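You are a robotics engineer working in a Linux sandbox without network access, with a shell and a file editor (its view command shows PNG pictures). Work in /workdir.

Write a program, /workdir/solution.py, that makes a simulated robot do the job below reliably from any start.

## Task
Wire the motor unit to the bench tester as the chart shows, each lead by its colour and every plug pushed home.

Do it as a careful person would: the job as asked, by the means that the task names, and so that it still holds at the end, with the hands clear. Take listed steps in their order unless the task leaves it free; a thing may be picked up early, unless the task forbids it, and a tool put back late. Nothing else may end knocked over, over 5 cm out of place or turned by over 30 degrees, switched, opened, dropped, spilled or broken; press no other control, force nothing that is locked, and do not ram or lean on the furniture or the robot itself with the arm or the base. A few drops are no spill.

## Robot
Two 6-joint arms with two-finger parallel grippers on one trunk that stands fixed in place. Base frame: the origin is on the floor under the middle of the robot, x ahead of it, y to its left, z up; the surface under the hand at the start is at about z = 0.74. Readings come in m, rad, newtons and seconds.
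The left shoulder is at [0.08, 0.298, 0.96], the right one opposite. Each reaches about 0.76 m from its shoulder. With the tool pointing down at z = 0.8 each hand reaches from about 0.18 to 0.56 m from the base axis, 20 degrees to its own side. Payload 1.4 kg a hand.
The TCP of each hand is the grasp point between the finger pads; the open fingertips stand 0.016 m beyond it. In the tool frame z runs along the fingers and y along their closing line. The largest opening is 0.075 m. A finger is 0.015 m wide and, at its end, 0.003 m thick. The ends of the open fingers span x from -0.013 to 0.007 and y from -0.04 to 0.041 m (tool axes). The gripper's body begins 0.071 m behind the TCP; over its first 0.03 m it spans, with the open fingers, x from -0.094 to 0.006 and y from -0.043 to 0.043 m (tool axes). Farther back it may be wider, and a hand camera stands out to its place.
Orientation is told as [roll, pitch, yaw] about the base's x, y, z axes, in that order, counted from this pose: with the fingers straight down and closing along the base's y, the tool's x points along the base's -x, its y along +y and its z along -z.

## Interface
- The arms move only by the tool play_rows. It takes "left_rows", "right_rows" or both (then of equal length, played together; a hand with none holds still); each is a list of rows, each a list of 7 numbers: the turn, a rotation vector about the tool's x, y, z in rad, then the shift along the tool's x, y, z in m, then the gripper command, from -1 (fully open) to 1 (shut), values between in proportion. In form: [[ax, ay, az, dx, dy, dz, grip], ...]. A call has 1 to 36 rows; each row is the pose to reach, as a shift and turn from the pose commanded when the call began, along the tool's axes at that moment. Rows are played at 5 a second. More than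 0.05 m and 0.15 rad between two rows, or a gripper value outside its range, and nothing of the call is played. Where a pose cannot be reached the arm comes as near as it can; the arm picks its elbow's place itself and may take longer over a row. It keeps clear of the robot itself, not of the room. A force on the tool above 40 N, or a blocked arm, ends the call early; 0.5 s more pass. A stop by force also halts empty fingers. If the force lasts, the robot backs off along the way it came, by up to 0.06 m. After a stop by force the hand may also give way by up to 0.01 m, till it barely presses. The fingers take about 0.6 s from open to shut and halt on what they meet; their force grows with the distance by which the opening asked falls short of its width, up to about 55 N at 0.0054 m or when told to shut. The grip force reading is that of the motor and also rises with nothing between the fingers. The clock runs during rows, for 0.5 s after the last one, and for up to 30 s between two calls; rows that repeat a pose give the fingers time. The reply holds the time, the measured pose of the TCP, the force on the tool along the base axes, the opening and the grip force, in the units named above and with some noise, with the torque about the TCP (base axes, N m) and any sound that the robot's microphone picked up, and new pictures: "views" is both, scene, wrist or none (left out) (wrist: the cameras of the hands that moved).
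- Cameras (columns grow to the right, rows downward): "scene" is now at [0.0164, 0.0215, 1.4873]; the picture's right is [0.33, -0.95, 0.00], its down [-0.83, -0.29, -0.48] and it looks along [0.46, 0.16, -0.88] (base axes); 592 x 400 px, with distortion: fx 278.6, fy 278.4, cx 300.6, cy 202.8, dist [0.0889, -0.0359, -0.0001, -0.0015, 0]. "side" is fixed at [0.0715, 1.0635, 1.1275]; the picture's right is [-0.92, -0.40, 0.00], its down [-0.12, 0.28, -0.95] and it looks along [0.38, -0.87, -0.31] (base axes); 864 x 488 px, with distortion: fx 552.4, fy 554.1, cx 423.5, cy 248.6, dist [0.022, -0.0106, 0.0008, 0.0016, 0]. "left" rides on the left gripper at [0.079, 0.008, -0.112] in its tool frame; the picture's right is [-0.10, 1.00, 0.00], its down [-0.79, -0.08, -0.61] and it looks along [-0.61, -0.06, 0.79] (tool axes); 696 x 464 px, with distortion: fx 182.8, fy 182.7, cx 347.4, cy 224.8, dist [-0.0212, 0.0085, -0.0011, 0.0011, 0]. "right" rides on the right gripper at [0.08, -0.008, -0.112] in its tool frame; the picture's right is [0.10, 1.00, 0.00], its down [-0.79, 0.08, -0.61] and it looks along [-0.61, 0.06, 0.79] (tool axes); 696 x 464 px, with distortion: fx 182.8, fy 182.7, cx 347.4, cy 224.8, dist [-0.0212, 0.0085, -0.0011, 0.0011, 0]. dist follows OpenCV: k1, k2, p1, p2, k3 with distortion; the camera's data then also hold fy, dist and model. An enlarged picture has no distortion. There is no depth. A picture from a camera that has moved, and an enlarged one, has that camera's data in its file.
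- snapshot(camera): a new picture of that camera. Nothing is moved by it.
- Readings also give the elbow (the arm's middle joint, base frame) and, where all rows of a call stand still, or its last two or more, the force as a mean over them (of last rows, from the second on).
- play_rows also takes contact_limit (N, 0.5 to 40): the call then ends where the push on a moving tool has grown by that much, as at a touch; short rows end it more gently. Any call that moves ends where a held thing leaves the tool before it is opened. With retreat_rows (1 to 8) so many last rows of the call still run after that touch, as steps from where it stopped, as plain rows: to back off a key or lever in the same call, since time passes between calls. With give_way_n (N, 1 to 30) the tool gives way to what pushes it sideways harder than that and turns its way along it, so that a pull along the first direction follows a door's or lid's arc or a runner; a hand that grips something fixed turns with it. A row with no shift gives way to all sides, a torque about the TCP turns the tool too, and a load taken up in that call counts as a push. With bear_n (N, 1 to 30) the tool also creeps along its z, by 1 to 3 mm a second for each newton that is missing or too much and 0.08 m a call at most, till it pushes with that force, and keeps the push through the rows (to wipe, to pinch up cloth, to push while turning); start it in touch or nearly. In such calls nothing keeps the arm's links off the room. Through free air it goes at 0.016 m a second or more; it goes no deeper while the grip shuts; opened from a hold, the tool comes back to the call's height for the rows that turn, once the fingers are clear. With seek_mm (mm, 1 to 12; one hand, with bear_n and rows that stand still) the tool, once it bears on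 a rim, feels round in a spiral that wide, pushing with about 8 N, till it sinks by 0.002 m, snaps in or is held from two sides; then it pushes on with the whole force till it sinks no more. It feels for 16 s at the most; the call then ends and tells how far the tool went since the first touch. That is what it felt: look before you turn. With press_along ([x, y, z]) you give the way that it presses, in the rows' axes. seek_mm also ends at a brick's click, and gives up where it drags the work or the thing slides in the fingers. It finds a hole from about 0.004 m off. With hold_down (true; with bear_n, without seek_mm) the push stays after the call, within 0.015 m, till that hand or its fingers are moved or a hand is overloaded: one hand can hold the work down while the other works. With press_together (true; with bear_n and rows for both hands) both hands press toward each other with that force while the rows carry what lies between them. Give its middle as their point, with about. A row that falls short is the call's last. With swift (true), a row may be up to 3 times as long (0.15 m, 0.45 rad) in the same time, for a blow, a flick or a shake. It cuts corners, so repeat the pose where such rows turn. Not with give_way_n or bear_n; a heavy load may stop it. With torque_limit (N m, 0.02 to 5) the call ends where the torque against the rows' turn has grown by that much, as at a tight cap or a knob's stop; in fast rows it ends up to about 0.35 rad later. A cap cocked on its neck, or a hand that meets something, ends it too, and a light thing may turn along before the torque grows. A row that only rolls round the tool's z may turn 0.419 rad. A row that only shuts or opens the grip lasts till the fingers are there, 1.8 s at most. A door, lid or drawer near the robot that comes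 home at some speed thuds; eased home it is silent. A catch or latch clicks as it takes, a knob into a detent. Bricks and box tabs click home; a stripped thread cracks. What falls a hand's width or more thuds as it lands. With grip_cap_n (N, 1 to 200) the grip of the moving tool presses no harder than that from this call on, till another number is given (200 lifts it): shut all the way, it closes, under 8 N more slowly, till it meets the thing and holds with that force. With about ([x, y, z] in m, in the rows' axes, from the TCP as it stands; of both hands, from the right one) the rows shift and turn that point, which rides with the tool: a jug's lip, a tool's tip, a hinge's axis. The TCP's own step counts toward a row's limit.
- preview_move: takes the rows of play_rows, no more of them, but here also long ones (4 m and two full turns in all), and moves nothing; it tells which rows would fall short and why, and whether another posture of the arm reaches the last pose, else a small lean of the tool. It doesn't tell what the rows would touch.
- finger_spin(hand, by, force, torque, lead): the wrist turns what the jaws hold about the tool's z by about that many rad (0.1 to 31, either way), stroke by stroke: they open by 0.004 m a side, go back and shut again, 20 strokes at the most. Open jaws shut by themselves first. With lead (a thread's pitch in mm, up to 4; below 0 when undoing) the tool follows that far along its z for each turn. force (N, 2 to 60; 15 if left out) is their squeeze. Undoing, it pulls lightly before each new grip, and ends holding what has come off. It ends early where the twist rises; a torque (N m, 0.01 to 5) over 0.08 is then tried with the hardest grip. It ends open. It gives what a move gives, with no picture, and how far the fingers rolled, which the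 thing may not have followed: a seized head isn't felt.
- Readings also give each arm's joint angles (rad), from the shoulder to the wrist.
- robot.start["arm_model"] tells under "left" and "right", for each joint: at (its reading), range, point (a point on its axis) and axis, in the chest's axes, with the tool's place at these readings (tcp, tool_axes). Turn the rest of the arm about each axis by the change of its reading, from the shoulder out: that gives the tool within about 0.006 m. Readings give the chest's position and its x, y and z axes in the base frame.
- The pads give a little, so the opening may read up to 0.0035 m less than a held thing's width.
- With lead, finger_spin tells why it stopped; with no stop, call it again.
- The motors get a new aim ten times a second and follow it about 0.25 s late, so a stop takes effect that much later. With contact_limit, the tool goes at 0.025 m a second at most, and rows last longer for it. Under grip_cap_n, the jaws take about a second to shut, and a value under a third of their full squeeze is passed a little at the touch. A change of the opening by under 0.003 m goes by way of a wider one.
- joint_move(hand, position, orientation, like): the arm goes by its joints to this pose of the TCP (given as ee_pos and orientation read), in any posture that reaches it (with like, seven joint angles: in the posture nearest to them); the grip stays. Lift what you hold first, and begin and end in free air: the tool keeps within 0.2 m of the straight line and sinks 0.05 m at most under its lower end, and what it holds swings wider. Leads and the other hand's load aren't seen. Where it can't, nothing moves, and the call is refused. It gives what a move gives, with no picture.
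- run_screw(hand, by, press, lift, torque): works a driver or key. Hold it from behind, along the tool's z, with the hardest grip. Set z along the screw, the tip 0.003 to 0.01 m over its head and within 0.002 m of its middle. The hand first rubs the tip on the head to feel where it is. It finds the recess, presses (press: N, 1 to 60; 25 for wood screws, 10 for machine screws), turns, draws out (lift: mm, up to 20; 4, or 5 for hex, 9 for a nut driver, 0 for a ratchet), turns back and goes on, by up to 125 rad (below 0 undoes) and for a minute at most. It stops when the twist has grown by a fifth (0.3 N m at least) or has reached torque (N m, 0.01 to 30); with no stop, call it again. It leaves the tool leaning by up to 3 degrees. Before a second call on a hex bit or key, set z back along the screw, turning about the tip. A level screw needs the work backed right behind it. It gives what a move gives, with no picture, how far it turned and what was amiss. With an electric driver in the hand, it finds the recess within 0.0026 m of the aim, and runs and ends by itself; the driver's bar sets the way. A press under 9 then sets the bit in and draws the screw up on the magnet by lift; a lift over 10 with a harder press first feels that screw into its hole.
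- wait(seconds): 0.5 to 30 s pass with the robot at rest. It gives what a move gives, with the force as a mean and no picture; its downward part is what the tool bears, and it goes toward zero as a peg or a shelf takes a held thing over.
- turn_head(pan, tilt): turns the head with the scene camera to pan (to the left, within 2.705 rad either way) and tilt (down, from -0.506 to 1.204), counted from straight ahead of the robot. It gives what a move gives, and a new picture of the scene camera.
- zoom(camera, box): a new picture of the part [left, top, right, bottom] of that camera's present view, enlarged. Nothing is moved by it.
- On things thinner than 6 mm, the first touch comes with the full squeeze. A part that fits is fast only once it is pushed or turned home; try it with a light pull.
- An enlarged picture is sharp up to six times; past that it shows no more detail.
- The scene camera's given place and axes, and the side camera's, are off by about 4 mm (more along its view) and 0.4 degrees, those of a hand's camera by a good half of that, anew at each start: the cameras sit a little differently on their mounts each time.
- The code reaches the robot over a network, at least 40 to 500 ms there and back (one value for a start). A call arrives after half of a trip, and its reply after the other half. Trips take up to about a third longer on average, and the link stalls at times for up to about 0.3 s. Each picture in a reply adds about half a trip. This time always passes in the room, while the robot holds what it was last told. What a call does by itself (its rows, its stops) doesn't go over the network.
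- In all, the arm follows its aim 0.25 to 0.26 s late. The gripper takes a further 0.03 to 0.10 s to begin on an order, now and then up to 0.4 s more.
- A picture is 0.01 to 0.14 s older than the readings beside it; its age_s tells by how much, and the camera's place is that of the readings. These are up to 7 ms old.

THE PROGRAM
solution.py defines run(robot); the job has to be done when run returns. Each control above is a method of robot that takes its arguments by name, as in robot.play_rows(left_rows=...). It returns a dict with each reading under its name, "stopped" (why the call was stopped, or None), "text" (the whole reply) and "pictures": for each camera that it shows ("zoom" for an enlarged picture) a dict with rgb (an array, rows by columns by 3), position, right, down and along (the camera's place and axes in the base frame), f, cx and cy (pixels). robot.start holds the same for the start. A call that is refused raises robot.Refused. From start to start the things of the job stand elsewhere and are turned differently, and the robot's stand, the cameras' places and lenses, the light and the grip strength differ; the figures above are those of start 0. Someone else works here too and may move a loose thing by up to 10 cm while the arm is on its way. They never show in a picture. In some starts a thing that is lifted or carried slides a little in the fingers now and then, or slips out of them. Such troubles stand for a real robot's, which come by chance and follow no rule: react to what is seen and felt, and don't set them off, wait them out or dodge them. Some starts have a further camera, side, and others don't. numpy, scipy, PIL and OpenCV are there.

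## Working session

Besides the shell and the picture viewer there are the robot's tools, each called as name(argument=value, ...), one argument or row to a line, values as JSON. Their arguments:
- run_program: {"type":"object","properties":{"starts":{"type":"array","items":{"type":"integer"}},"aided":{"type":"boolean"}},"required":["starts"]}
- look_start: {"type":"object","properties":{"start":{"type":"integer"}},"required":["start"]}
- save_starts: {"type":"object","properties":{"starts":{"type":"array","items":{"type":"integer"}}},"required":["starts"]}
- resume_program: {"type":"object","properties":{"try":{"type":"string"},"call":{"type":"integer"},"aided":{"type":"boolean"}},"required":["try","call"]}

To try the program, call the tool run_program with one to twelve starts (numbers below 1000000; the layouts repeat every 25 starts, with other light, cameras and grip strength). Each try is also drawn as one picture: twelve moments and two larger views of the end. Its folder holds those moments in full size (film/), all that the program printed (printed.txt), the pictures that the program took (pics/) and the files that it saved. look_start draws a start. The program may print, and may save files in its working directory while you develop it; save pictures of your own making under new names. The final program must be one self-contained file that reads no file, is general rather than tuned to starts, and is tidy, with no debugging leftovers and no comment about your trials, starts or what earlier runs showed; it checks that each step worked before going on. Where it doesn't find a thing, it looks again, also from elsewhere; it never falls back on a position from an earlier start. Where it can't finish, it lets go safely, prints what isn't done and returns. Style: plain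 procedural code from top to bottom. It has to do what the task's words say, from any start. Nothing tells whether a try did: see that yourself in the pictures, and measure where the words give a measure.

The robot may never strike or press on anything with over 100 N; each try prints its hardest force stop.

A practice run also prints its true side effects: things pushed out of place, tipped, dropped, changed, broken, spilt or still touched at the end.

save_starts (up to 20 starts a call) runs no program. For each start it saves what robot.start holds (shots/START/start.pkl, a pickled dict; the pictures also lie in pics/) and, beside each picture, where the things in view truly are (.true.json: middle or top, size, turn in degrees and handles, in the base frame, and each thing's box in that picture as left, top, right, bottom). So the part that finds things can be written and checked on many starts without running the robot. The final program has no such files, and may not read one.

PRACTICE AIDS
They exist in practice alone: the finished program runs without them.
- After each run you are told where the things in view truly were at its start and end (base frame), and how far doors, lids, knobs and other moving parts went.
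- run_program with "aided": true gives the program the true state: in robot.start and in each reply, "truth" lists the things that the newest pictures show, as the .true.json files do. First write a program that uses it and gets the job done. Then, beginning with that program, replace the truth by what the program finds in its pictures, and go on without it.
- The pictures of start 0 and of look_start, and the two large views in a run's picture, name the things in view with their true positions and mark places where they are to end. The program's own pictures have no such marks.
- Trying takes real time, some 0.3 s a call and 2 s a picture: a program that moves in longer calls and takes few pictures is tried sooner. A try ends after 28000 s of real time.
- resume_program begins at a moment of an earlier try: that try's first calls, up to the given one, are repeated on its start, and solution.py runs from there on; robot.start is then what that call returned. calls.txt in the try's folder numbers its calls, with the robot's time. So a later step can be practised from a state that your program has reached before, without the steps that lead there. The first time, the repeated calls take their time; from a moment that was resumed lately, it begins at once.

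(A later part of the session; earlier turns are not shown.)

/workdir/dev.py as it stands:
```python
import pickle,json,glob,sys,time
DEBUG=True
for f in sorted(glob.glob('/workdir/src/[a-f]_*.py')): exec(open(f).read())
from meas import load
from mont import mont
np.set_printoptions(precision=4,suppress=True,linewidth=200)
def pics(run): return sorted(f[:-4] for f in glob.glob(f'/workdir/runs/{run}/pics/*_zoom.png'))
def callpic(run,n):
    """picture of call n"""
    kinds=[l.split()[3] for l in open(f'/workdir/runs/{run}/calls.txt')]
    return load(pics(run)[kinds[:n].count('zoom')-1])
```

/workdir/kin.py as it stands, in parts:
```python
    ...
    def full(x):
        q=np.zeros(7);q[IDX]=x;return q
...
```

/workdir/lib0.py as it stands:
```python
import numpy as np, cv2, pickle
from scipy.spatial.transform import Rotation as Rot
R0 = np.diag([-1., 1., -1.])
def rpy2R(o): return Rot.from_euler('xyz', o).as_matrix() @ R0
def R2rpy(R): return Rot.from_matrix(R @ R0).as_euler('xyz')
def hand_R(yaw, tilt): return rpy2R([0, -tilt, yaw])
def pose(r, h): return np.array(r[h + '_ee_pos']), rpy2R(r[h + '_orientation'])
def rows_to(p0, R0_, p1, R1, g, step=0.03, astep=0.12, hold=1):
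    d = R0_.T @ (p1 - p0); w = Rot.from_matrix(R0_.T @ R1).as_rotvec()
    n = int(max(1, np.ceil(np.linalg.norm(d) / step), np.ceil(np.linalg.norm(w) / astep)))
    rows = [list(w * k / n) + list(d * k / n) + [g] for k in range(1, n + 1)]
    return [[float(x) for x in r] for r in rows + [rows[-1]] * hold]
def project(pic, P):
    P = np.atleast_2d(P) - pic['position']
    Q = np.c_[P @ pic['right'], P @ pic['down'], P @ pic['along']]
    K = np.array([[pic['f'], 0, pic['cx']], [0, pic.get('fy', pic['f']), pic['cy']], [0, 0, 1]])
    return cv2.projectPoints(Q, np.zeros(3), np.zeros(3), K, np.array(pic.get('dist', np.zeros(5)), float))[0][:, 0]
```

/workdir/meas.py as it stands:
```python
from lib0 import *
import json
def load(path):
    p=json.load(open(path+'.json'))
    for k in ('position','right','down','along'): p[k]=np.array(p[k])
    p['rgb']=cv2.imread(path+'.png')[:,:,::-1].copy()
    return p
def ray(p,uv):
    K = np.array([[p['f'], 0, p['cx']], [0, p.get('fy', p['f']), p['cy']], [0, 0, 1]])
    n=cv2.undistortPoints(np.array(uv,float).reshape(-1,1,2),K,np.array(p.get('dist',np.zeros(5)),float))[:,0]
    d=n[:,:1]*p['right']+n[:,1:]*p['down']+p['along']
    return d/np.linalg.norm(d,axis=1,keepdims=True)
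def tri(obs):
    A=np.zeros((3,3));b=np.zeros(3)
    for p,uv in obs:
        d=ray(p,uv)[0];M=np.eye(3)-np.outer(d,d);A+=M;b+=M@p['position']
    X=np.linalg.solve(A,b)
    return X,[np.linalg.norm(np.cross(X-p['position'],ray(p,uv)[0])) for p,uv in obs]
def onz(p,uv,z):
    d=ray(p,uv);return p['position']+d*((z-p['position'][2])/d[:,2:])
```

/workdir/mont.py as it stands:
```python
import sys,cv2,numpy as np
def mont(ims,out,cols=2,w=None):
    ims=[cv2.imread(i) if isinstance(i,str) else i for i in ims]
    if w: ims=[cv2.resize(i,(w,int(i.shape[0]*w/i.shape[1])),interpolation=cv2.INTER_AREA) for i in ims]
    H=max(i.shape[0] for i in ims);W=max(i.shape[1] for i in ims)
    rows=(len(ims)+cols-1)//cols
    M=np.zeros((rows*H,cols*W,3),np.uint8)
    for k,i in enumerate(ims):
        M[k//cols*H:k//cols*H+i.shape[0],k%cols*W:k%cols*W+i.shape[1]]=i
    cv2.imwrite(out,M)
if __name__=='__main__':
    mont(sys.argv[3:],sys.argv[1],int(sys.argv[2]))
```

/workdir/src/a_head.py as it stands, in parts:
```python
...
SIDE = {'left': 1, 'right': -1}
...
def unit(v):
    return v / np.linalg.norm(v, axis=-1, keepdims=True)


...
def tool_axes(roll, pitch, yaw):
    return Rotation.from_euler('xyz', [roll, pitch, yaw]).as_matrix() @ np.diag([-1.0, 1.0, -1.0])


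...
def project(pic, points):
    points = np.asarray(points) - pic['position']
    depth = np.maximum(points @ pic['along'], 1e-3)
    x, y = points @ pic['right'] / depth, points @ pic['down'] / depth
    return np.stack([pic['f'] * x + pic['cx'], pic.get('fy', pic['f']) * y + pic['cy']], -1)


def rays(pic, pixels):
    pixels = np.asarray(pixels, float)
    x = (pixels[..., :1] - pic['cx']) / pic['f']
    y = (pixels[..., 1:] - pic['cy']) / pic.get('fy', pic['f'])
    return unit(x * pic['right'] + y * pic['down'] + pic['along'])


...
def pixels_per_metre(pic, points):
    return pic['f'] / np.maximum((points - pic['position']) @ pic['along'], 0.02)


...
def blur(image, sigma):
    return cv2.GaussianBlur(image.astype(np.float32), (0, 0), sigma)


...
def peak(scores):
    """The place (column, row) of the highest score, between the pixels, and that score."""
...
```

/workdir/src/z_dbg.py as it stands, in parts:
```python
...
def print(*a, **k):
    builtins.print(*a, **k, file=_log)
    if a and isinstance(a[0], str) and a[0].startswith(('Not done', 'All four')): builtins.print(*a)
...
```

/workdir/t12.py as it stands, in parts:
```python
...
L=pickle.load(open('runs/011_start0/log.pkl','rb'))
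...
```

View /workdir/runs/013_start102/film.png

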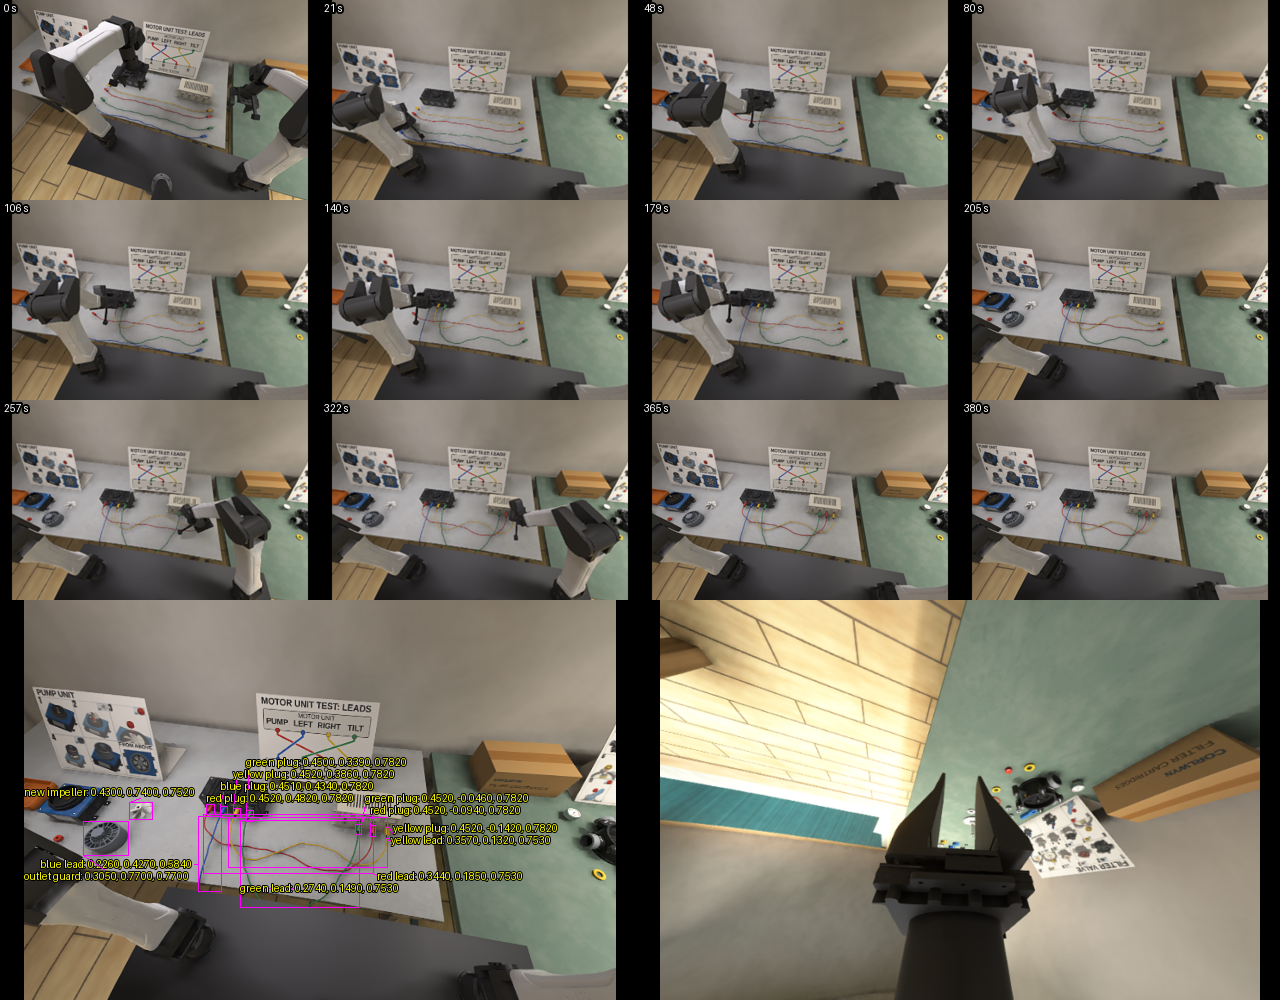

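```bash
cd /workdir && ls runs/013_start102/film; cat > t13.py <<'E'
exec(open('dev.py').read())
import glob
f=sorted(glob.glob('runs/013_start102/film/*.png'))
ims=[cv2.imread(x)[:,:,::-1] for x in f]
print([i.shape for i in ims])
sel=[ims[0],ims[4],ims[5],ims[11]]
sel=[cv2.resize(i[150:370,130:500],None,fx=2,fy=2,interpolation=cv2.INTER_CUBIC) for i in sel]
cv2.imwrite('tmp/m.png',np.vstack([np.hstack(sel[:2]),np.hstack(sel[2:])])[:,:,::-1])
E
python3 t13.py; sed -n 70,80p runs/013_start102/calls.txt | cut -c1-150; python3 - <<'E'
import json
t=json.load(open('/workdir/shots/2/pics/000_scene.true.json'))
for x in (t if isinstance(t,list) else t.get('things',t)):
    print(json.dumps(x)[:330])
E
```

```text
00_0s.png
01_21s.png
02_48s.png
03_80s.png
04_106s.png
05_140s.png
06_179s.png
07_205s.png
08_257s.png
09_322s.png
10_365s.png
11_380s.png
[(400, 640, 3), (400, 640, 3), (400, 640, 3), (400, 640, 3), (400, 640, 3), (400, 640, 3), (400, 640, 3), (400, 640, 3), (400, 640, 3), (400, 640, 3), (400, 640, 3), (400, 640, 3)]
70 117.4 s zoom
71 119.7 s play_rows
72 120.0 s zoom
73 121.6 s play_rows
74 121.9 s zoom
75 123.7 s play_rows
76 128.3 s play_rows
77 128.6 s zoom
78 131.3 s play_rows
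79 131.6 s zoom
80 134.0 s play_rows
{"name": "red lead", "centre": [0.354, 0.17, 0.743], "corners": [[0.372, -0.183, 0.747], [0.372, -0.183, 0.747], [0.372, 0.523, 0.747], [0.372, 0.523, 0.747]], "top_z": 0.747, "box": [208, 140, 420, 223]}
{"name": "red plug", "centre": [0.383, 0.543, 0.747], "size": [0.015, 0.015, 0.046], "yaw": -28.0, "tilt": 90, "foot_top_z": [0.737, 0.757], "box": [200, 130, 209, 140]}
{"name": "red plug", "centre": [0.383, -0.203, 0.747], "size": [0.015, 0.015, 0.046], "yaw": -152.0, "tilt": 90, "foot_top_z": [0.737, 0.757], "box": [419, 217, 437, 224]}
{"name": "blue lead", "centre": [0.219, 0.189, 0.743], "corners": [[0.235, -0.164, 0.747], [0.235, -0.164, 0.747], [0.239, 0.542, 0.747], [0.239, 0.542, 0.747]], "top_z": 0.747, "box": [189, 180, 401, 265]}
{"name": "blue plug", "centre": [0.25, 0.562, 0.747], "size": [0.015, 0.015, 0.046], "yaw": -28.0, "tilt": 90, "foot_top_z": [0.737, 0.757]}
{"name": "blue plug", "centre": [0.245, -0.184, 0.747], "size": [0.015, 0.015, 0.046], "yaw": -152.0, "tilt": 90, "foot_top_z": [0.737, 0.757], "box": [400, 259, 418, 265]}
{"name": "yellow lead", "centre": [0.4, 0.17, 0.743], "corners": [[0.418, -0.183, 0.747], [0.418, -0.183, 0.747], [0.418, 0.523, 0.747], [0.418, 0.523, 0.747]], "top_z": 0.747, "box": [215, 129, 425, 209]}
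{"name": "yellow plug", "centre": [0.429, 0.543, 0.747], "size": [0.015, 0.015, 0.046], "yaw": -28.0, "tilt": 90, "foot_top_z": [0.737, 0.757], "box": [207, 121, 216, 130]}
{"name": "yellow plug", "centre": [0.429, -0.203, 0.747], "size": [0.015, 0.015, 0.046], "yaw": -152.0, "tilt": 90, "foot_top_z": [0.737, 0.757], "box": [423, 204, 441, 209]}
{"name": "green lead", "centre": [0.277, 0.155, 0.743], "corners": [[0.297, -0.198, 0.747], [0.297, -0.198, 0.747], [0.295, 0.509, 0.747], [0.295, 0.509, 0.747]], "top_z": 0.747, "box": [199, 160, 419, 249]}
{"name": "green plug", "centre": [0.306, 0.529, 0.747], "size": [0.015, 0.015, 0.046], "yaw": -28.0, "tilt": 90, "foot_top_z": [0.737, 0.757], "box": [191, 151, 200, 160]}
{"name": "green plug", "centre": [0.308, -0.218, 0.747], "size": [0.015, 0.015, 0.046], "yaw": -152.0, "tilt": 90, "foot_top_z": [0.737, 0.757], "box": [418, 243, 436, 250]}
```

View /workdir/tmp/m.png

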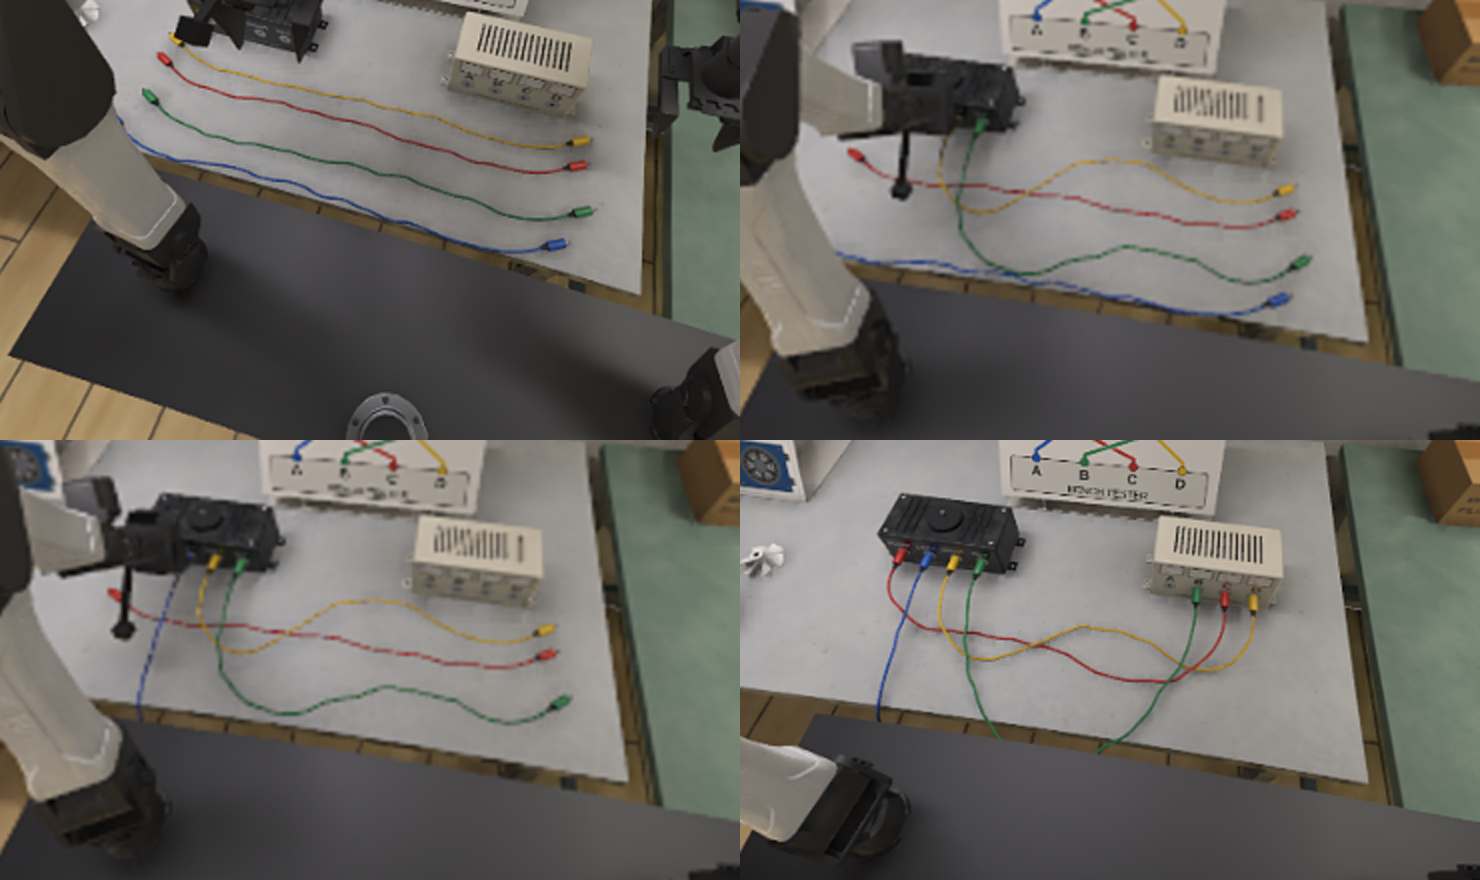

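```bash
cd /workdir && python3 - <<'E'
import json,glob,numpy as np
for s in range(25):
    things={}
    plugs={}
    for f in glob.glob(f'/workdir/shots/{s}/pics/*.true.json'):
        t=json.load(open(f))
        for x in (t if isinstance(t,list) else t.get('things',t)):
            if x['name'].endswith('plug'): plugs[(x['name'].split()[0],x['centre'][1]>0.15)]=x
            else: things[x['name']]=x
    if s==2: print({k:(v['centre'],v.get('size')) for k,v in things.items()})
    m=[v for k,v in things.items() if k.startswith('motor')][0]; t=[v for k,v in things.items() if 'tester' in k][0]
    face=t['centre'][0]-0.055
    out=[]
    for c in sorted(('red','blue','yellow','green'),key=lambda c:things[c+' lead']['centre'][0]):
        l=things[c+' lead']; L=plugs.get((c,True)); R=plugs.get((c,False))
        out.append(f"{c[0]} {l['centre'][0]-face:+.3f} L{L['centre'][1]-m['centre'][1]:+.2f}/{L['yaw']+90:.0f} R{R['centre'][1]-t['centre'][1]:+.2f}/{(R['yaw']+90+180)%360-180:.0f}" if L and R else f"{c[0]} {l['centre'][0]-face:+.3f} ?")
    print(s,f"{face:.3f} {m['centre'][1]:+.2f} {t['centre'][1]:+.2f} |",' | '.join(out))
E
```

```text
Traceback (most recent call last):
  File "<stdin>", line 11, in <module>
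IndexError: list index out of range
```

```bash
cd /workdir && python3 - <<'E'
import json,glob,numpy as np
for s in range(25):
    things={}
    plugs={}
    for f in glob.glob(f'/workdir/shots/{s}/pics/*.true.json'):
        t=json.load(open(f))
        for x in (t if isinstance(t,list) else t.get('things',t)):
            if x['name'].endswith('plug'): plugs[(x['name'].split()[0],x['centre'][1]>0.15)]=x
            else: things[x['name']]=x
    if s==2: print({k:(v['centre'],v.get('size')) for k,v in things.items()})
    out=[]
    for c in sorted(('red','blue','yellow','green'),key=lambda c:things[c+' lead']['centre'][0]):
        l=things[c+' lead']; L=plugs.get((c,True)); R=plugs.get((c,False))
        out.append(f"{c[0]} {l['centre'][0]:.3f} L{L['centre'][1]:+.2f}/{L['yaw']+90:.0f} R{R['centre'][1]:+.2f}/{(R['yaw']+90+180)%360-180:.0f}" if L and R else f"{c[0]} {l['centre'][0]:.3f} ?")
    print(s,' | '.join(out))
E
grep -h "motor unit \[\|tester \[" runs/01[0-3]*/log.txt | cut -c1-70; cat t12.py | head -30
```

```text
0 b 0.304 L+0.63/61 R-0.12/-62 | g 0.324 L+0.56/59 R-0.18/-65 | r 0.404 L+0.59/62 R-0.15/-62 | y 0.450 L+0.59/62 R-0.15/-62
1 g 0.291 L+0.41/48 R-0.32/-65 | b 0.336 L+0.56/56 R-0.18/-70 | r 0.404 L+0.49/62 R-0.25/-62 | y 0.445 L+0.43/66 R-0.32/-58
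{'red lead': ([0.354, 0.17, 0.743], None), 'blue lead': ([0.219, 0.189, 0.743], None), 'yellow lead': ([0.4, 0.17, 0.743], None), 'green lead': ([0.277, 0.155, 0.743], None)}
2 b 0.219 L+0.56/62 R-0.18/-62 | g 0.277 L+0.53/62 R-0.22/-62 | r 0.354 L+0.54/62 R-0.20/-62 | y 0.400 L+0.54/62 R-0.20/-62
3 b 0.321 L+0.51/57 R-0.23/-61 | g 0.333 L+0.41/57 R-0.32/-61 | r 0.404 L+0.44/62 R-0.30/-62 | y 0.450 L+0.44/62 R-0.30/-62
4 b 0.241 L+0.52/62 R-0.23/-62 | g 0.309 L+0.58/58 R-0.16/-66 | r 0.349 L+0.48/68 R-0.27/-57 | y 0.387 L+0.57/59 R-0.17/-65
5 b 0.352 L+0.33/65 R-0.41/-59 | g 0.394 L+0.42/62 R-0.33/-62 | r 0.454 L+0.39/62 R-0.35/-62 | y 0.500 L+0.39/62 R-0.35/-62
6 b 0.231 L+0.57/64 R-0.18/-60 | g 0.310 L+0.54/63 R-0.20/-50 | r 0.328 L+0.48/63 R-0.26/-62 | y 0.399 L+0.56/62 R-0.19/-62
7 b 0.289 L+0.52/59 R-0.23/-65 | g 0.358 L+0.49/62 R-0.25/-62 | r 0.404 L+0.49/62 R-0.25/-62 | y 0.450 L+0.49/62 R-0.25/-62
8 b 0.233 L+0.51/64 R-0.23/-60 | g 0.293 L+0.53/63 R-0.21/-61 | r 0.354 L+0.54/62 R-0.20/-62 | y 0.400 L+0.54/62 R-0.20/-62
9 b 0.293 L+0.56/61 R-0.18/-63 | g 0.358 L+0.54/62 R-0.20/-62 | r 0.404 L+0.54/62 R-0.20/-62 | y 0.450 L+0.54/62 R-0.20/-62
10 b 0.290 L+0.44/65 R-0.30/-59 | g 0.358 L+0.44/62 R-0.30/-62 | r 0.404 L+0.44/62 R-0.30/-62 | y 0.450 L+0.44/62 R-0.30/-62
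11 b 0.250 L+0.49/60 R-0.25/-64 | g 0.308 L+0.49/62 R-0.25/-62 | r 0.354 L+0.49/62 R-0.25/-62 | y 0.400 L+0.49/62 R-0.25/-62
12 b 0.302 L+0.43/63 R-0.32/-61 | g 0.358 L+0.44/62 R-0.30/-62 | r 0.404 L+0.44/62 R-0.30/-62 | y 0.450 L+0.44/62 R-0.30/-62
13 b 0.278 L+0.52/63 R-0.22/-61 | g 0.343 L+0.55/63 R-0.20/-61 | r 0.404 L+0.54/62 R-0.20/-62 | y 0.452 L+0.48/67 R-0.27/-57
14 b 0.224 L+0.61/63 R-0.14/-61 | g 0.296 L+0.60/61 R-0.14/-63 | r 0.354 L+0.59/62 R-0.15/-62 | y 0.400 L+0.59/62 R-0.15/-62
15 b 0.290 L+0.60/62 R-0.15/-62 | g 0.350 L+0.59/61 R-0.16/-63 | r 0.404 L+0.59/62 R-0.15/-62 | y 0.450 L+0.59/62 R-0.15/-62
16 b 0.221 L+0.40/62 R-0.35/-62 | g 0.308 L+0.44/62 R-0.30/-62 | r 0.354 L+0.44/62 R-0.30/-62 | y 0.415 L+0.48/60 R-0.26/-64
17 b 0.346 L+0.38/64 R-0.36/-60 | g 0.430 L+0.46/65 R-0.27/-74 | r 0.465 L+0.35/22 R-0.36/-76 | y 0.506 L+0.38/63 R-0.37/-61
18 b 0.288 L+0.39/63 R-0.36/-61 | g 0.358 L+0.39/62 R-0.35/-62 | r 0.404 L+0.39/62 R-0.35/-62 | y 0.450 L+0.39/62 R-0.35/-62
19 b 0.289 L+0.56/61 R-0.19/-63 | g 0.358 L+0.54/62 R-0.20/-62 | r 0.404 L+0.54/62 R-0.20/-62 | y 0.450 L+0.54/62 R-0.20/-62
20 b 0.248 L+0.60/63 R-0.15/-61 | g 0.308 L+0.59/62 R-0.15/-62 | r 0.354 L+0.59/62 R-0.15/-62 | y 0.400 L+0.59/62 R-0.15/-62
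21 b 0.246 L+0.54/62 R-0.20/-62 | g 0.317 L+0.58/64 R-0.17/-60 | r 0.391 L+0.65/54 R-0.08/-71 | y 0.402 L+0.53/67 R-0.22/-57
22 b 0.235 L+0.45/63 R-0.29/-61 | g 0.297 L+0.45/63 R-0.30/-61 | r 0.354 L+0.44/62 R-0.30/-62 | y 0.414 L+0.39/66 R-0.36/-58
23 b 0.245 L+0.53/63 R-0.22/-61 | g 0.308 L+0.54/62 R-0.20/-62 | r 0.354 L+0.54/62 R-0.20/-62 | y 0.400 L+0.54/62 R-0.20/-62
24 b 0.296 L+0.49/62 R-0.26/-62 | g 0.358 L+0.49/62 R-0.25/-62 | r 0.404 L+0.49/62 R-0.25/-62 | y 0.450 L+0.49/62 R-0.25/-62
  #4   #5 motor unit [0.5113 0.3648 0.7902] -0.19802053192669822 0.454
  #6   #7 tester [ 0.5126 -0.1143  0.7857] -0.21697319577189741 1.0522
  #4   #5 motor unit [0.4596 0.4124 0.7823] -0.24347149240023586 0.481
  #6   #7 tester [ 0.4621 -0.0662  0.7748] -0.2411432462207632 1.03705
  #4   #5 motor unit [0.561  0.2509 0.7936] 0.34896753404626146 0.4000
  #6   #7 tester [ 0.559  -0.2291  0.8   ] 0.3497453065949466 1.045631
  #4   #5 motor unit [0.461  0.4571 0.78  ] 0.25979460478728306 0.4619
  #6   #7 tester [ 0.4636 -0.023   0.7799] 0.27024620151273204 1.04903
import pickle,json,glob,sys,time
DEBUG=False
for f in('a_head','b_plug','c_face'): exec(open(f'src/{f}.py').read())
from meas import load
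from lib0 import pose
np.set_printoptions(precision=4,suppress=True,linewidth=200)
for s in (1,4,5,6,9,14,17,21):
    print(s,read_chart(load(f'runs/005_start{s}/pics/006_zoom')),end=' ')
    for n in (3,4,5):
        pic=load(f'runs/005_start{s}/pics/00{n}_zoom')
        for r in socket_rows(pic): print(n,r.mean(0).round(3),round(learn_box(pic,r)['shade'],2),end=' ')
    print()
L6=pickle.load(open('runs/006_start0/log.pkl','rb'))
pic=L6[1][2]['pictures']['zoom'];box=learn_box(pic,socket_rows(pic)[0]);print(box['face'])
L=pickle.load(open('runs/011_start0/log.pkl','rb'))
p,Rr=pose(L[0][2],'left')
inh=Rr.T@np.array([0.0063,-0.0028,-0.0078]);ind=Rr.T@direction(np.radians(-1),np.radians(1.5))
for i in list(range(1,17,2))+[32,34,49,68,83,102,121,134,136]:
    pic=L[i][2]['pictures']['zoom'];p,Rr=pose(L[i-1][2],'left');t0=time.time()
    f=see_face(pic,box,box['face']);t1=time.time()
    c,d,q=fit_plug(pic,'yellow',p+Rr@inh,Rr@ind,[.003,.003,.003,.05,.1],True)
    print(i,'tip',((c+PIN_TIP*d-socket_place(f,2))@f[1]*1000).round(1),'dir',np.degrees(d@f[1])[1:].round(1),'inh',((c-p)@Rr*1000).round(1),np.degrees(d@Rr).round(1),round(q,2),round(t1-t0,2),round(time.time()-t1,2))
```

```bash
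cd /workdir && cat > t14.py <<'E'
exec(open('dev.py').read())
ims=[]
for run,n in (('013_start101',12),('013_start101',14),('013_start117',85),('013_start117',96),('013_start102',12),('013_start102',16)):
    p=callpic(run,n); ims.append(p['rgb']); print(p['f'])
mont(ims,'tmp/m.png',3,560)
E
python3 t14.py; cat runs/013_start101/printed.txt | tail -5
```

```text
619.0
1085.9
1087.1
1087.1
605.3
1087.1
All four leads are wired as the chart shows.
```

View /workdir/tmp/m.png

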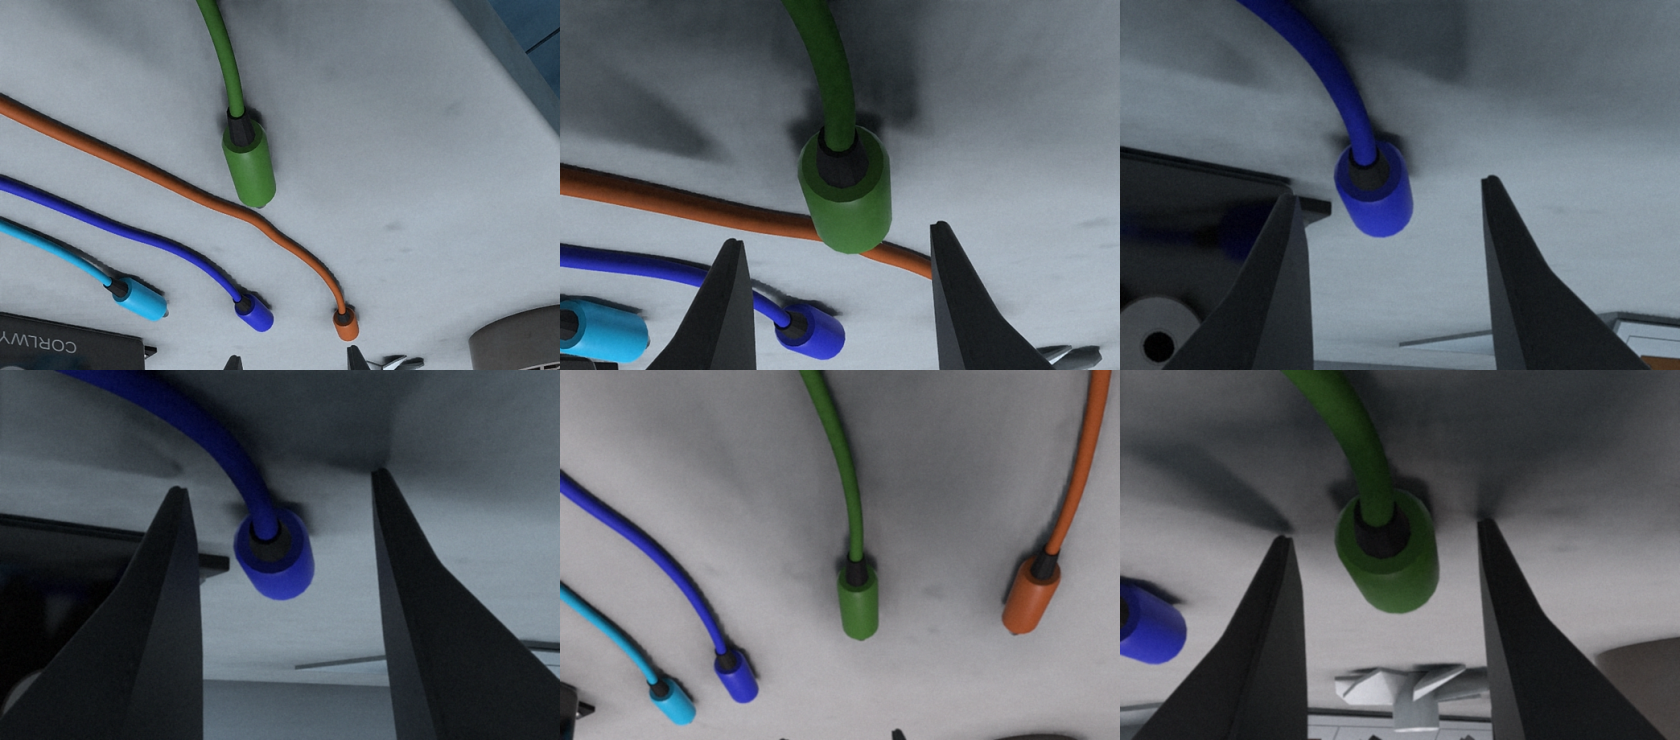

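```bash
cd /workdir && cat mont.py meas.py | head -40; cat > t15.py <<'E'
exec(open('dev.py').read())
for s in (0,1,2,3,4,5):
    st=pickle.load(open(f'shots/{s}/start.pkl','rb'))
    for h in SIDE:
        place,axes=np.array(st[h+'_ee_pos']),tool_axes(*st[h+'_orientation'])
        v=st['pictures'][h]
        print(s,h,(np.array([v['position']-place,v['right'],v['down'],v['along']])@axes).ravel().round(4),st[h+'_grip_width'],v['f'])
p=callpic('013_start101',14)
cv2.imwrite('tmp/m.png',cv2.resize(p['rgb'][240:464,130:600,::-1],None,fx=3,fy=3,interpolation=cv2.INTER_CUBIC))
E
python3 t15.py; ls runs/013_start101/pics | head
```

```text
import sys,cv2,numpy as np
def mont(ims,out,cols=2,w=None):
    ims=[cv2.imread(i) if isinstance(i,str) else i for i in ims]
    if w: ims=[cv2.resize(i,(w,int(i.shape[0]*w/i.shape[1])),interpolation=cv2.INTER_AREA) for i in ims]
    H=max(i.shape[0] for i in ims);W=max(i.shape[1] for i in ims)
    rows=(len(ims)+cols-1)//cols
    M=np.zeros((rows*H,cols*W,3),np.uint8)
    for k,i in enumerate(ims):
        M[k//cols*H:k//cols*H+i.shape[0],k%cols*W:k%cols*W+i.shape[1]]=i
    cv2.imwrite(out,M)
if __name__=='__main__':
    mont(sys.argv[3:],sys.argv[1],int(sys.argv[2]))
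from lib0 import *
import json
def load(path):
    p=json.load(open(path+'.json'))
    for k in ('position','right','down','along'): p[k]=np.array(p[k])
    p['rgb']=cv2.imread(path+'.png')[:,:,::-1].copy()
    return p
def ray(p,uv):
    K = np.array([[p['f'], 0, p['cx']], [0, p.get('fy', p['f']), p['cy']], [0, 0, 1]])
    n=cv2.undistortPoints(np.array(uv,float).reshape(-1,1,2),K,np.array(p.get('dist',np.zeros(5)),float))[:,0]
    d=n[:,:1]*p['right']+n[:,1:]*p['down']+p['along']
    return d/np.linalg.norm(d,axis=1,keepdims=True)
def tri(obs):
    A=np.zeros((3,3));b=np.zeros(3)
    for p,uv in obs:
        d=ray(p,uv)[0];M=np.eye(3)-np.outer(d,d);A+=M;b+=M@p['position']
    X=np.linalg.solve(A,b)
    return X,[np.linalg.norm(np.cross(X-p['position'],ray(p,uv)[0])) for p,uv in obs]
def onz(p,uv,z):
    d=ray(p,uv);return p['position']+d*((z-p['position'][2])/d[:,2:])
0 left [ 0.0797  0.0074 -0.1118 -0.0983  0.9952  0.0003 -0.7864 -0.0775 -0.6129 -0.6098 -0.0604  0.7903] 0.075 182.8
0 right [ 0.0803 -0.0077 -0.1124  0.0982  0.9951  0.0013 -0.7866  0.0784 -0.6126 -0.6096  0.0592  0.7905] 0.075 182.8
1 left [ 0.08    0.0083 -0.1123 -0.0976  0.9952  0.0018 -0.788  -0.0763 -0.6109 -0.6078 -0.0609  0.7917] 0.075 182.8
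1 right [ 0.0793 -0.007  -0.1125  0.0968  0.9953  0.0011 -0.7882  0.0774 -0.6105 -0.6077  0.0582  0.792 ] 0.075 182.8
2 left [ 0.0798  0.0074 -0.1119 -0.0991  0.9951 -0.0004 -0.7863 -0.0786 -0.6129 -0.6098 -0.0605  0.7902] 0.0751 182.8
2 right [ 0.0801 -0.0068 -0.1121  0.0959  0.9954  0.0011 -0.7863  0.0764 -0.6131 -0.6104  0.058   0.7899] 0.0751 182.8
3 left [ 0.0798  0.0082 -0.1119 -0.0966  0.9953  0.0019 -0.7866 -0.0751 -0.613  -0.61   -0.0606  0.7901] 0.0751 182.8
3 right [ 0.0794 -0.0075 -0.1122  0.099   0.9951  0.0014 -0.7866  0.0791 -0.6123 -0.6094  0.0596  0.7906] 0.0751 182.8
4 left [ 0.0792  0.008  -0.1121 -0.0974  0.9952 -0.0031 -0.7866 -0.0789 -0.6125 -0.6099 -0.0572  0.7905] 0.075 182.8
4 right [ 0.0792 -0.0082 -0.1124  0.1002  0.9949 -0.0019 -0.7871  0.0782 -0.6119 -0.6087  0.0628  0.7909] 0.075 182.8
5 left [ 0.0799  0.0075 -0.1121 -0.0984  0.9952 -0.0016 -0.7878 -0.0788 -0.6108 -0.608  -0.0588  0.7918] 0.0751 182.8
5 right [ 0.0801 -0.0074 -0.1122  0.0972  0.9953 -0.0017 -0.7883  0.0758 -0.6106 -0.6075  0.0607  0.7919] 0.0751 182.8
000_left.json
000_left.png
000_right.json
000_right.png
000_scene.json
000_scene.png
000_side.json
000_side.png
004_scene.json
004_scene.png
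```

View /workdir/tmp/m.png

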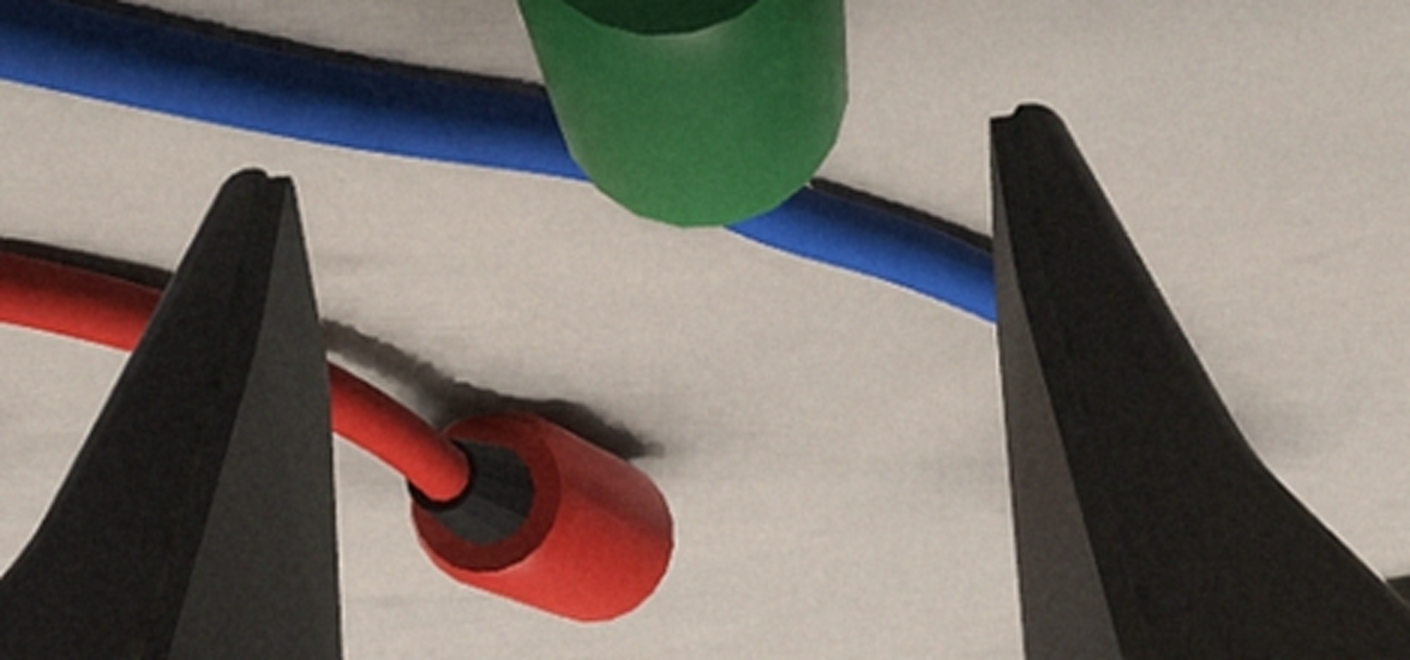

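```bash
cd /workdir && cat > t16.py <<'E'
exec(open('dev.py').read())
import re
FINGERTIP = np.array([(0.006, 0.0, 0.016), (-0.012, 0.0, 0.016), (0.006, 0.0077, -0.011), (0.006, 0.0028, 0.0163)])
def fingertips(pic, place, axes, opening):
    light, tips, found = np.log(blur(pic['rgb'].max(2), 0.7) + 8), [], []
    for side in (-1, 1):
        corners = place + (FINGERTIP + [0, opening / 2, 0]) * [1, side, 1] @ axes.T
        pixels, half = project(pic, corners), int(0.007 * pixels_per_metre(pic, corners[0]))
        drawn = np.full((2 * half + 1, 2 * half + 1), 255, np.uint8)
        cv2.fillPoly(drawn, [np.int32(16 * (pixels - pixels[0] + half))], 0, cv2.LINE_AA, 4)
        wedge=blur(drawn,0.7)
        sc=cv2.matchTemplate(light - blur(light, 6), wedge - blur(wedge, 6), cv2.TM_CCOEFF_NORMED)
        corner, score = peak(sc)
        found.append(score); tips.append(corner+half)
    ray=rays(pic,tips); ray/= (ray@np.cross(axes[:,1],np.cross(ray.mean(0),axes[:,1])))[:,None]
    middle=pic['position']+ray.mean(0)*opening/np.linalg.norm(ray[1]-ray[0])
    return (middle-place)@axes-FINGERTIP[0],found,np.degrees(np.arccos(unit(ray[1]-ray[0])@axes[:,1]))
M={h:np.array(v) for h,v in (('left',[[0.0798,0.0075,-0.112],[-0.0983,0.9952,0],[-0.787,-0.0777,-0.612],[-0.609,-0.0602,0.7909]]),('right',[[0.0798,-0.0075,-0.112],[0.0983,0.9952,0],[-0.787,0.0777,-0.612],[-0.609,0.0602,0.7909]]))}
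for run in ('013_start101','013_start102','013_start117','013_start121'):
    t=open(f'runs/{run}/log.txt').read()
    for part in t.split('=== ')[1:]:
        hand='left' if 'motor' in part.split('\n')[0] else 'right'
        m=re.search(r'#(\d+)\s+grasp 0.02',part)
        if not m: continue
        pic=callpic(run,int(m[1]))
        axes=np.array([pic['right'],pic['down'],pic['along']]).T@M[hand][1:]
        place=pic['position']-axes@M[hand][0]
        off,sc,ang=fingertips(pic,place,axes,0.0308)
        g=re.findall(r'grasp 0.0 (\[.*?\]).*F (.*)',part); h=re.search(r'held (\[.*?\])',part)
        print(run[-3:],hand,(off*1000).round(1),'fw/up',(1000*np.array([off[2]*.68-off[0]*.73,-off[2]*.73-off[0]*.68])).round(1),np.round(sc,2),ang.round(1),g[-1] if g else '',h and h[1])
E
python3 t16.py
```

```text
101 left [ 2.1  0.1 -3.7] fw/up [-4.   1.2] [0.58 0.63] nan  None
101 left [ 2.   0.1 -3.6] fw/up [-3.9  1.2] [0.58 0.64] nan ('[ 2.5  1.3 -1.8]', '[-5.0, -3.6, 12.2]') [-0.3  0.5 15.5]
101 left [ 1.1 -0.1 -1.9] fw/up [-2.1  0.6] [0.88 0.83] nan ('[ 1.7  1.1 -0.9]', '[-6.2, -1.2, 7.4]') [-0.5  0.6 14. ]
101 left [ 1.1 -0.  -1.9] fw/up [-2.1  0.6] [0.89 0.84] nan ('[ 3.5  1.5 -1.6]', '[-12.4, -9.7, 19.0]') [-1.7  0.6 15.7]
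101 left [ 1.2 -0.  -2. ] fw/up [-2.3  0.7] [0.9  0.82] nan ('[ 0.1  2.7 -1.9]', '[-3.0, -0.6, 2.8]') [ 0.4  0.8 14.2]
101 right [ 2.   0.2 -5. ] fw/up [-4.9  2.3] [0.59 0.43] nan ('[ 0.3 -3.1 -0.8]', '[0.6, -0.7, 3.3]') [-0.8  0.8 14. ]
101 right [ 2.6  0.2 -5.8] fw/up [-5.8  2.5] [0.86 0.61] nan ('[ 0.3 -1.9 -0.6]', '[0.0, 1.0, 1.4]') [-1.3  0.6 13.2]
101 right [ 2.4  0.2 -5.5] fw/up [-5.5  2.3] [0.82 0.73] nan ('[-1.1 -2.1 -1.2]', '[-1.1, 0.2, 1.4]') [-0.7  0.7 13.5]
101 right [  6.4  -1.5 -16.8] fw/up [-16.1   7.9] [0.46 0.71] 8.5 ('[-0.2 -2.3 -1.7]', '[0.7, 0.2, 1.4]') [ 0.2  0.6 15. ]
102 left [-0.6 -2.9 -3.4] fw/up [-1.8  2.9] [0.9 0.7] 0.4 ('[-1.  -1.6  1.8]', '[-0.5, 0.2, 2.2]') [ 0.9 -2.4 11.3]
102 left [-1.2 -3.  -2.4] fw/up [-0.7  2.6] [0.88 0.71] 0.5 ('[ 0.2 -3.   1. ]', '[-0.8, 0.0, 1.9]') [ 0.5 -2.4 11.5]
102 left [-1.2 -3.  -2.5] fw/up [-0.9  2.6] [0.9  0.71] nan ('[-0.6 -1.2 -1.3]', '[0.1, 0.2, 3.3]') [ 0.  -2.4 16.3]
102 left [-1.3 -3.  -2.3] fw/up [-0.6  2.5] [0.9  0.71] 0.6 ('[-2.7 -2.7  0.6]', '[-0.7, -1.0, 2.1]') [ 1.8 -2.3  9.9]
102 right [-1.7  2.1 -0.8] fw/up [0.7 1.7] [0.5  0.89] nan ('[-0.2 -0.4 -0.2]', '[-1.8, 5.3, 3.5]') [-1.2  2.1 13. ]
102 right [-2.2  2.2  0.3] fw/up [1.8 1.3] [0.78 0.89] 0.5 ('[-1.3  1.  -0.1]', '[-2.6, -1.0, 2.5]') [-0.7  1.9 12.2]
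102 right [-2.3  2.2  0.4] fw/up [1.9 1.3] [0.76 0.89] nan ('[-0.3  0.7 -1.3]', '[-2.6, -1.5, 1.6]') [-1.2  1.9 14.9]
117 left [-0.5 -1.4 -0.1] fw/up [0.3 0.4] [0.87 0.76] nan ('[ 2.2 -3.2 -3. ]', '[-10.3, -4.7, 11.7]') [-1.3 -0.8 15.6]
117 left [-0.1 -1.3 -0.8] fw/up [-0.5  0.7] [0.9  0.79] 0.2 ('[ 0.8 -4.1 -3. ]', '[-10.2, -8.7, 21.1]') [ 2.1 -0.7 11.9]
117 left [-0.2 -1.3 -0.6] fw/up [-0.3  0.5] [0.85 0.77] nan ('[-0.2 -3.4 -1.8]', '[-4.9, -2.3, 8.4]') [ 0.8 -0.4 12.6]
117 left [  2.6  -0.2 -19.9] fw/up [-15.4  12.7] [0.29 0.81] 28.0  None
117 left [  2.4  -0.2 -19.2] fw/up [-14.8  12.4] [0.3  0.81] 27.5 ('[ 1.2 -4.6 -1.4]', '[-9.8, -2.3, 10.8]') None
117 left [-0.4 -1.3 -0.2] fw/up [0.2 0.5] [0.87 0.78] 0.2  None
117 right [-2.7  2.2 -0.8] fw/up [1.4 2.4] [0.46 0.71] nan ('[ 0.2 -0.2 -0.9]', '[0.0, -0.6, 1.3]') [-4.7  2.7 19.1]
117 right [-3.   2.3 -0.3] fw/up [2.1 2.3] [0.46 0.9 ] 0.0 ('[ 1.8 -2.3 -0.6]', '[0.5, 0.4, 3.2]') [-2.6  2.4 17.1]
117 right [-2.9  2.2 -0.4] fw/up [1.9 2.3] [0.56 0.9 ] nan ('[ 0.4 -2.  -0.7]', '[-0.2, 0.4, 2.4]') [-2.   2.5 14.5]
117 right [-3.1  2.3 -0.2] fw/up [2.2 2.2] [0.49 0.88] nan ('[ 1.1 -0.4 -0. ]', '[-2.3, -0.8, 1.8]') [-3.   2.5 13.5]
117 right [-3.1  2.3 -0.1] fw/up [2.2 2.2] [0.58 0.9 ] nan ('[ 1.3  0.7 -0.3]', '[-4.9, 0.0, 1.8]') [-3.5  2.6 14.8]
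117 left [-0.4 -1.3 -0.2] fw/up [0.2 0.5] [0.88 0.78] nan ('[ 1.  -3.7 -1.8]', '[-10.1, -3.1, 12.1]') [-1.3 -0.5 14. ]
121 left [-0.9 -0.5 -1.7] fw/up [-0.5  1.9] [0.89 0.85] nan ('[ 0.1 -0.6  0.3]', '[-1.8, -1.8, 2.1]') [-0.1  0.2 13.1]
121 left [-0.7 -0.5 -2.2] fw/up [-1.  2.] [0.75 0.86] 0.7 ('[ 1.1  0.9 -0.5]', '[-2.1, -1.7, 2.2]') [ 0.2  0.  13.9]
121 left [-0.6 -0.5 -2.4] fw/up [-1.2  2.1] [0.9  0.83] nan ('[-1.   0.1  0.1]', '[0.2, -0.3, 3.6]') [-0.1  0.3 12.7]
121 left [-0.7 -0.5 -2.1] fw/up [-1.  2.] [0.88 0.83] nan ('[ 0.7 -1.1 -0.8]', '[-3.3, -3.4, 2.3]') [-0.6 -0.  14.9]
121 right [ 2.6 -1.1 -3.5] fw/up [-4.3  0.8] [0.87 0.91] nan ('[-0.6  0.6 -0.1]', '[-0.8, 0.3, 1.9]') None
121 right [  9.9  -3.9 -23.8] fw/up [-23.4  10.7] [0.44 0.73] 13.7 ('[-0.7  0.2 -1.6]', '[-1.0, 0.0, 1.7]') [ 0.2 -0.9 14.3]
121 right [ 1.9 -1.1 -2.7] fw/up [-3.2  0.6] [0.89 0.65] nan ('[ 1.   1.4 -1.1]', '[-4.8, 1.6, 7.2]') [-2.5 -1.  15.1]
121 right [ 2.1 -1.1 -3. ] fw/up [-3.6  0.8] [0.87 0.62] nan ('[ 0.3  1.  -1. ]', '[0.0, 3.4, 4.7]') [-3.3 -1.  17.5]
121 right [ 14.5  -1.4 -37.3] fw/up [-36.   17.4] [0.43 0.49] 5.7 ('[ 1.2  1.5 -1.1]', '[-4.6, -0.1, 7.4]') [-2.  -1.  14.4]/workdir/t16.py:17: RuntimeWarning: invalid value encountered in arccos
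  return (middle-place)@axes-FINGERTIP[0],found,np.degrees(np.arccos(unit(ray[1]-ray[0])@axes[:,1]))
```

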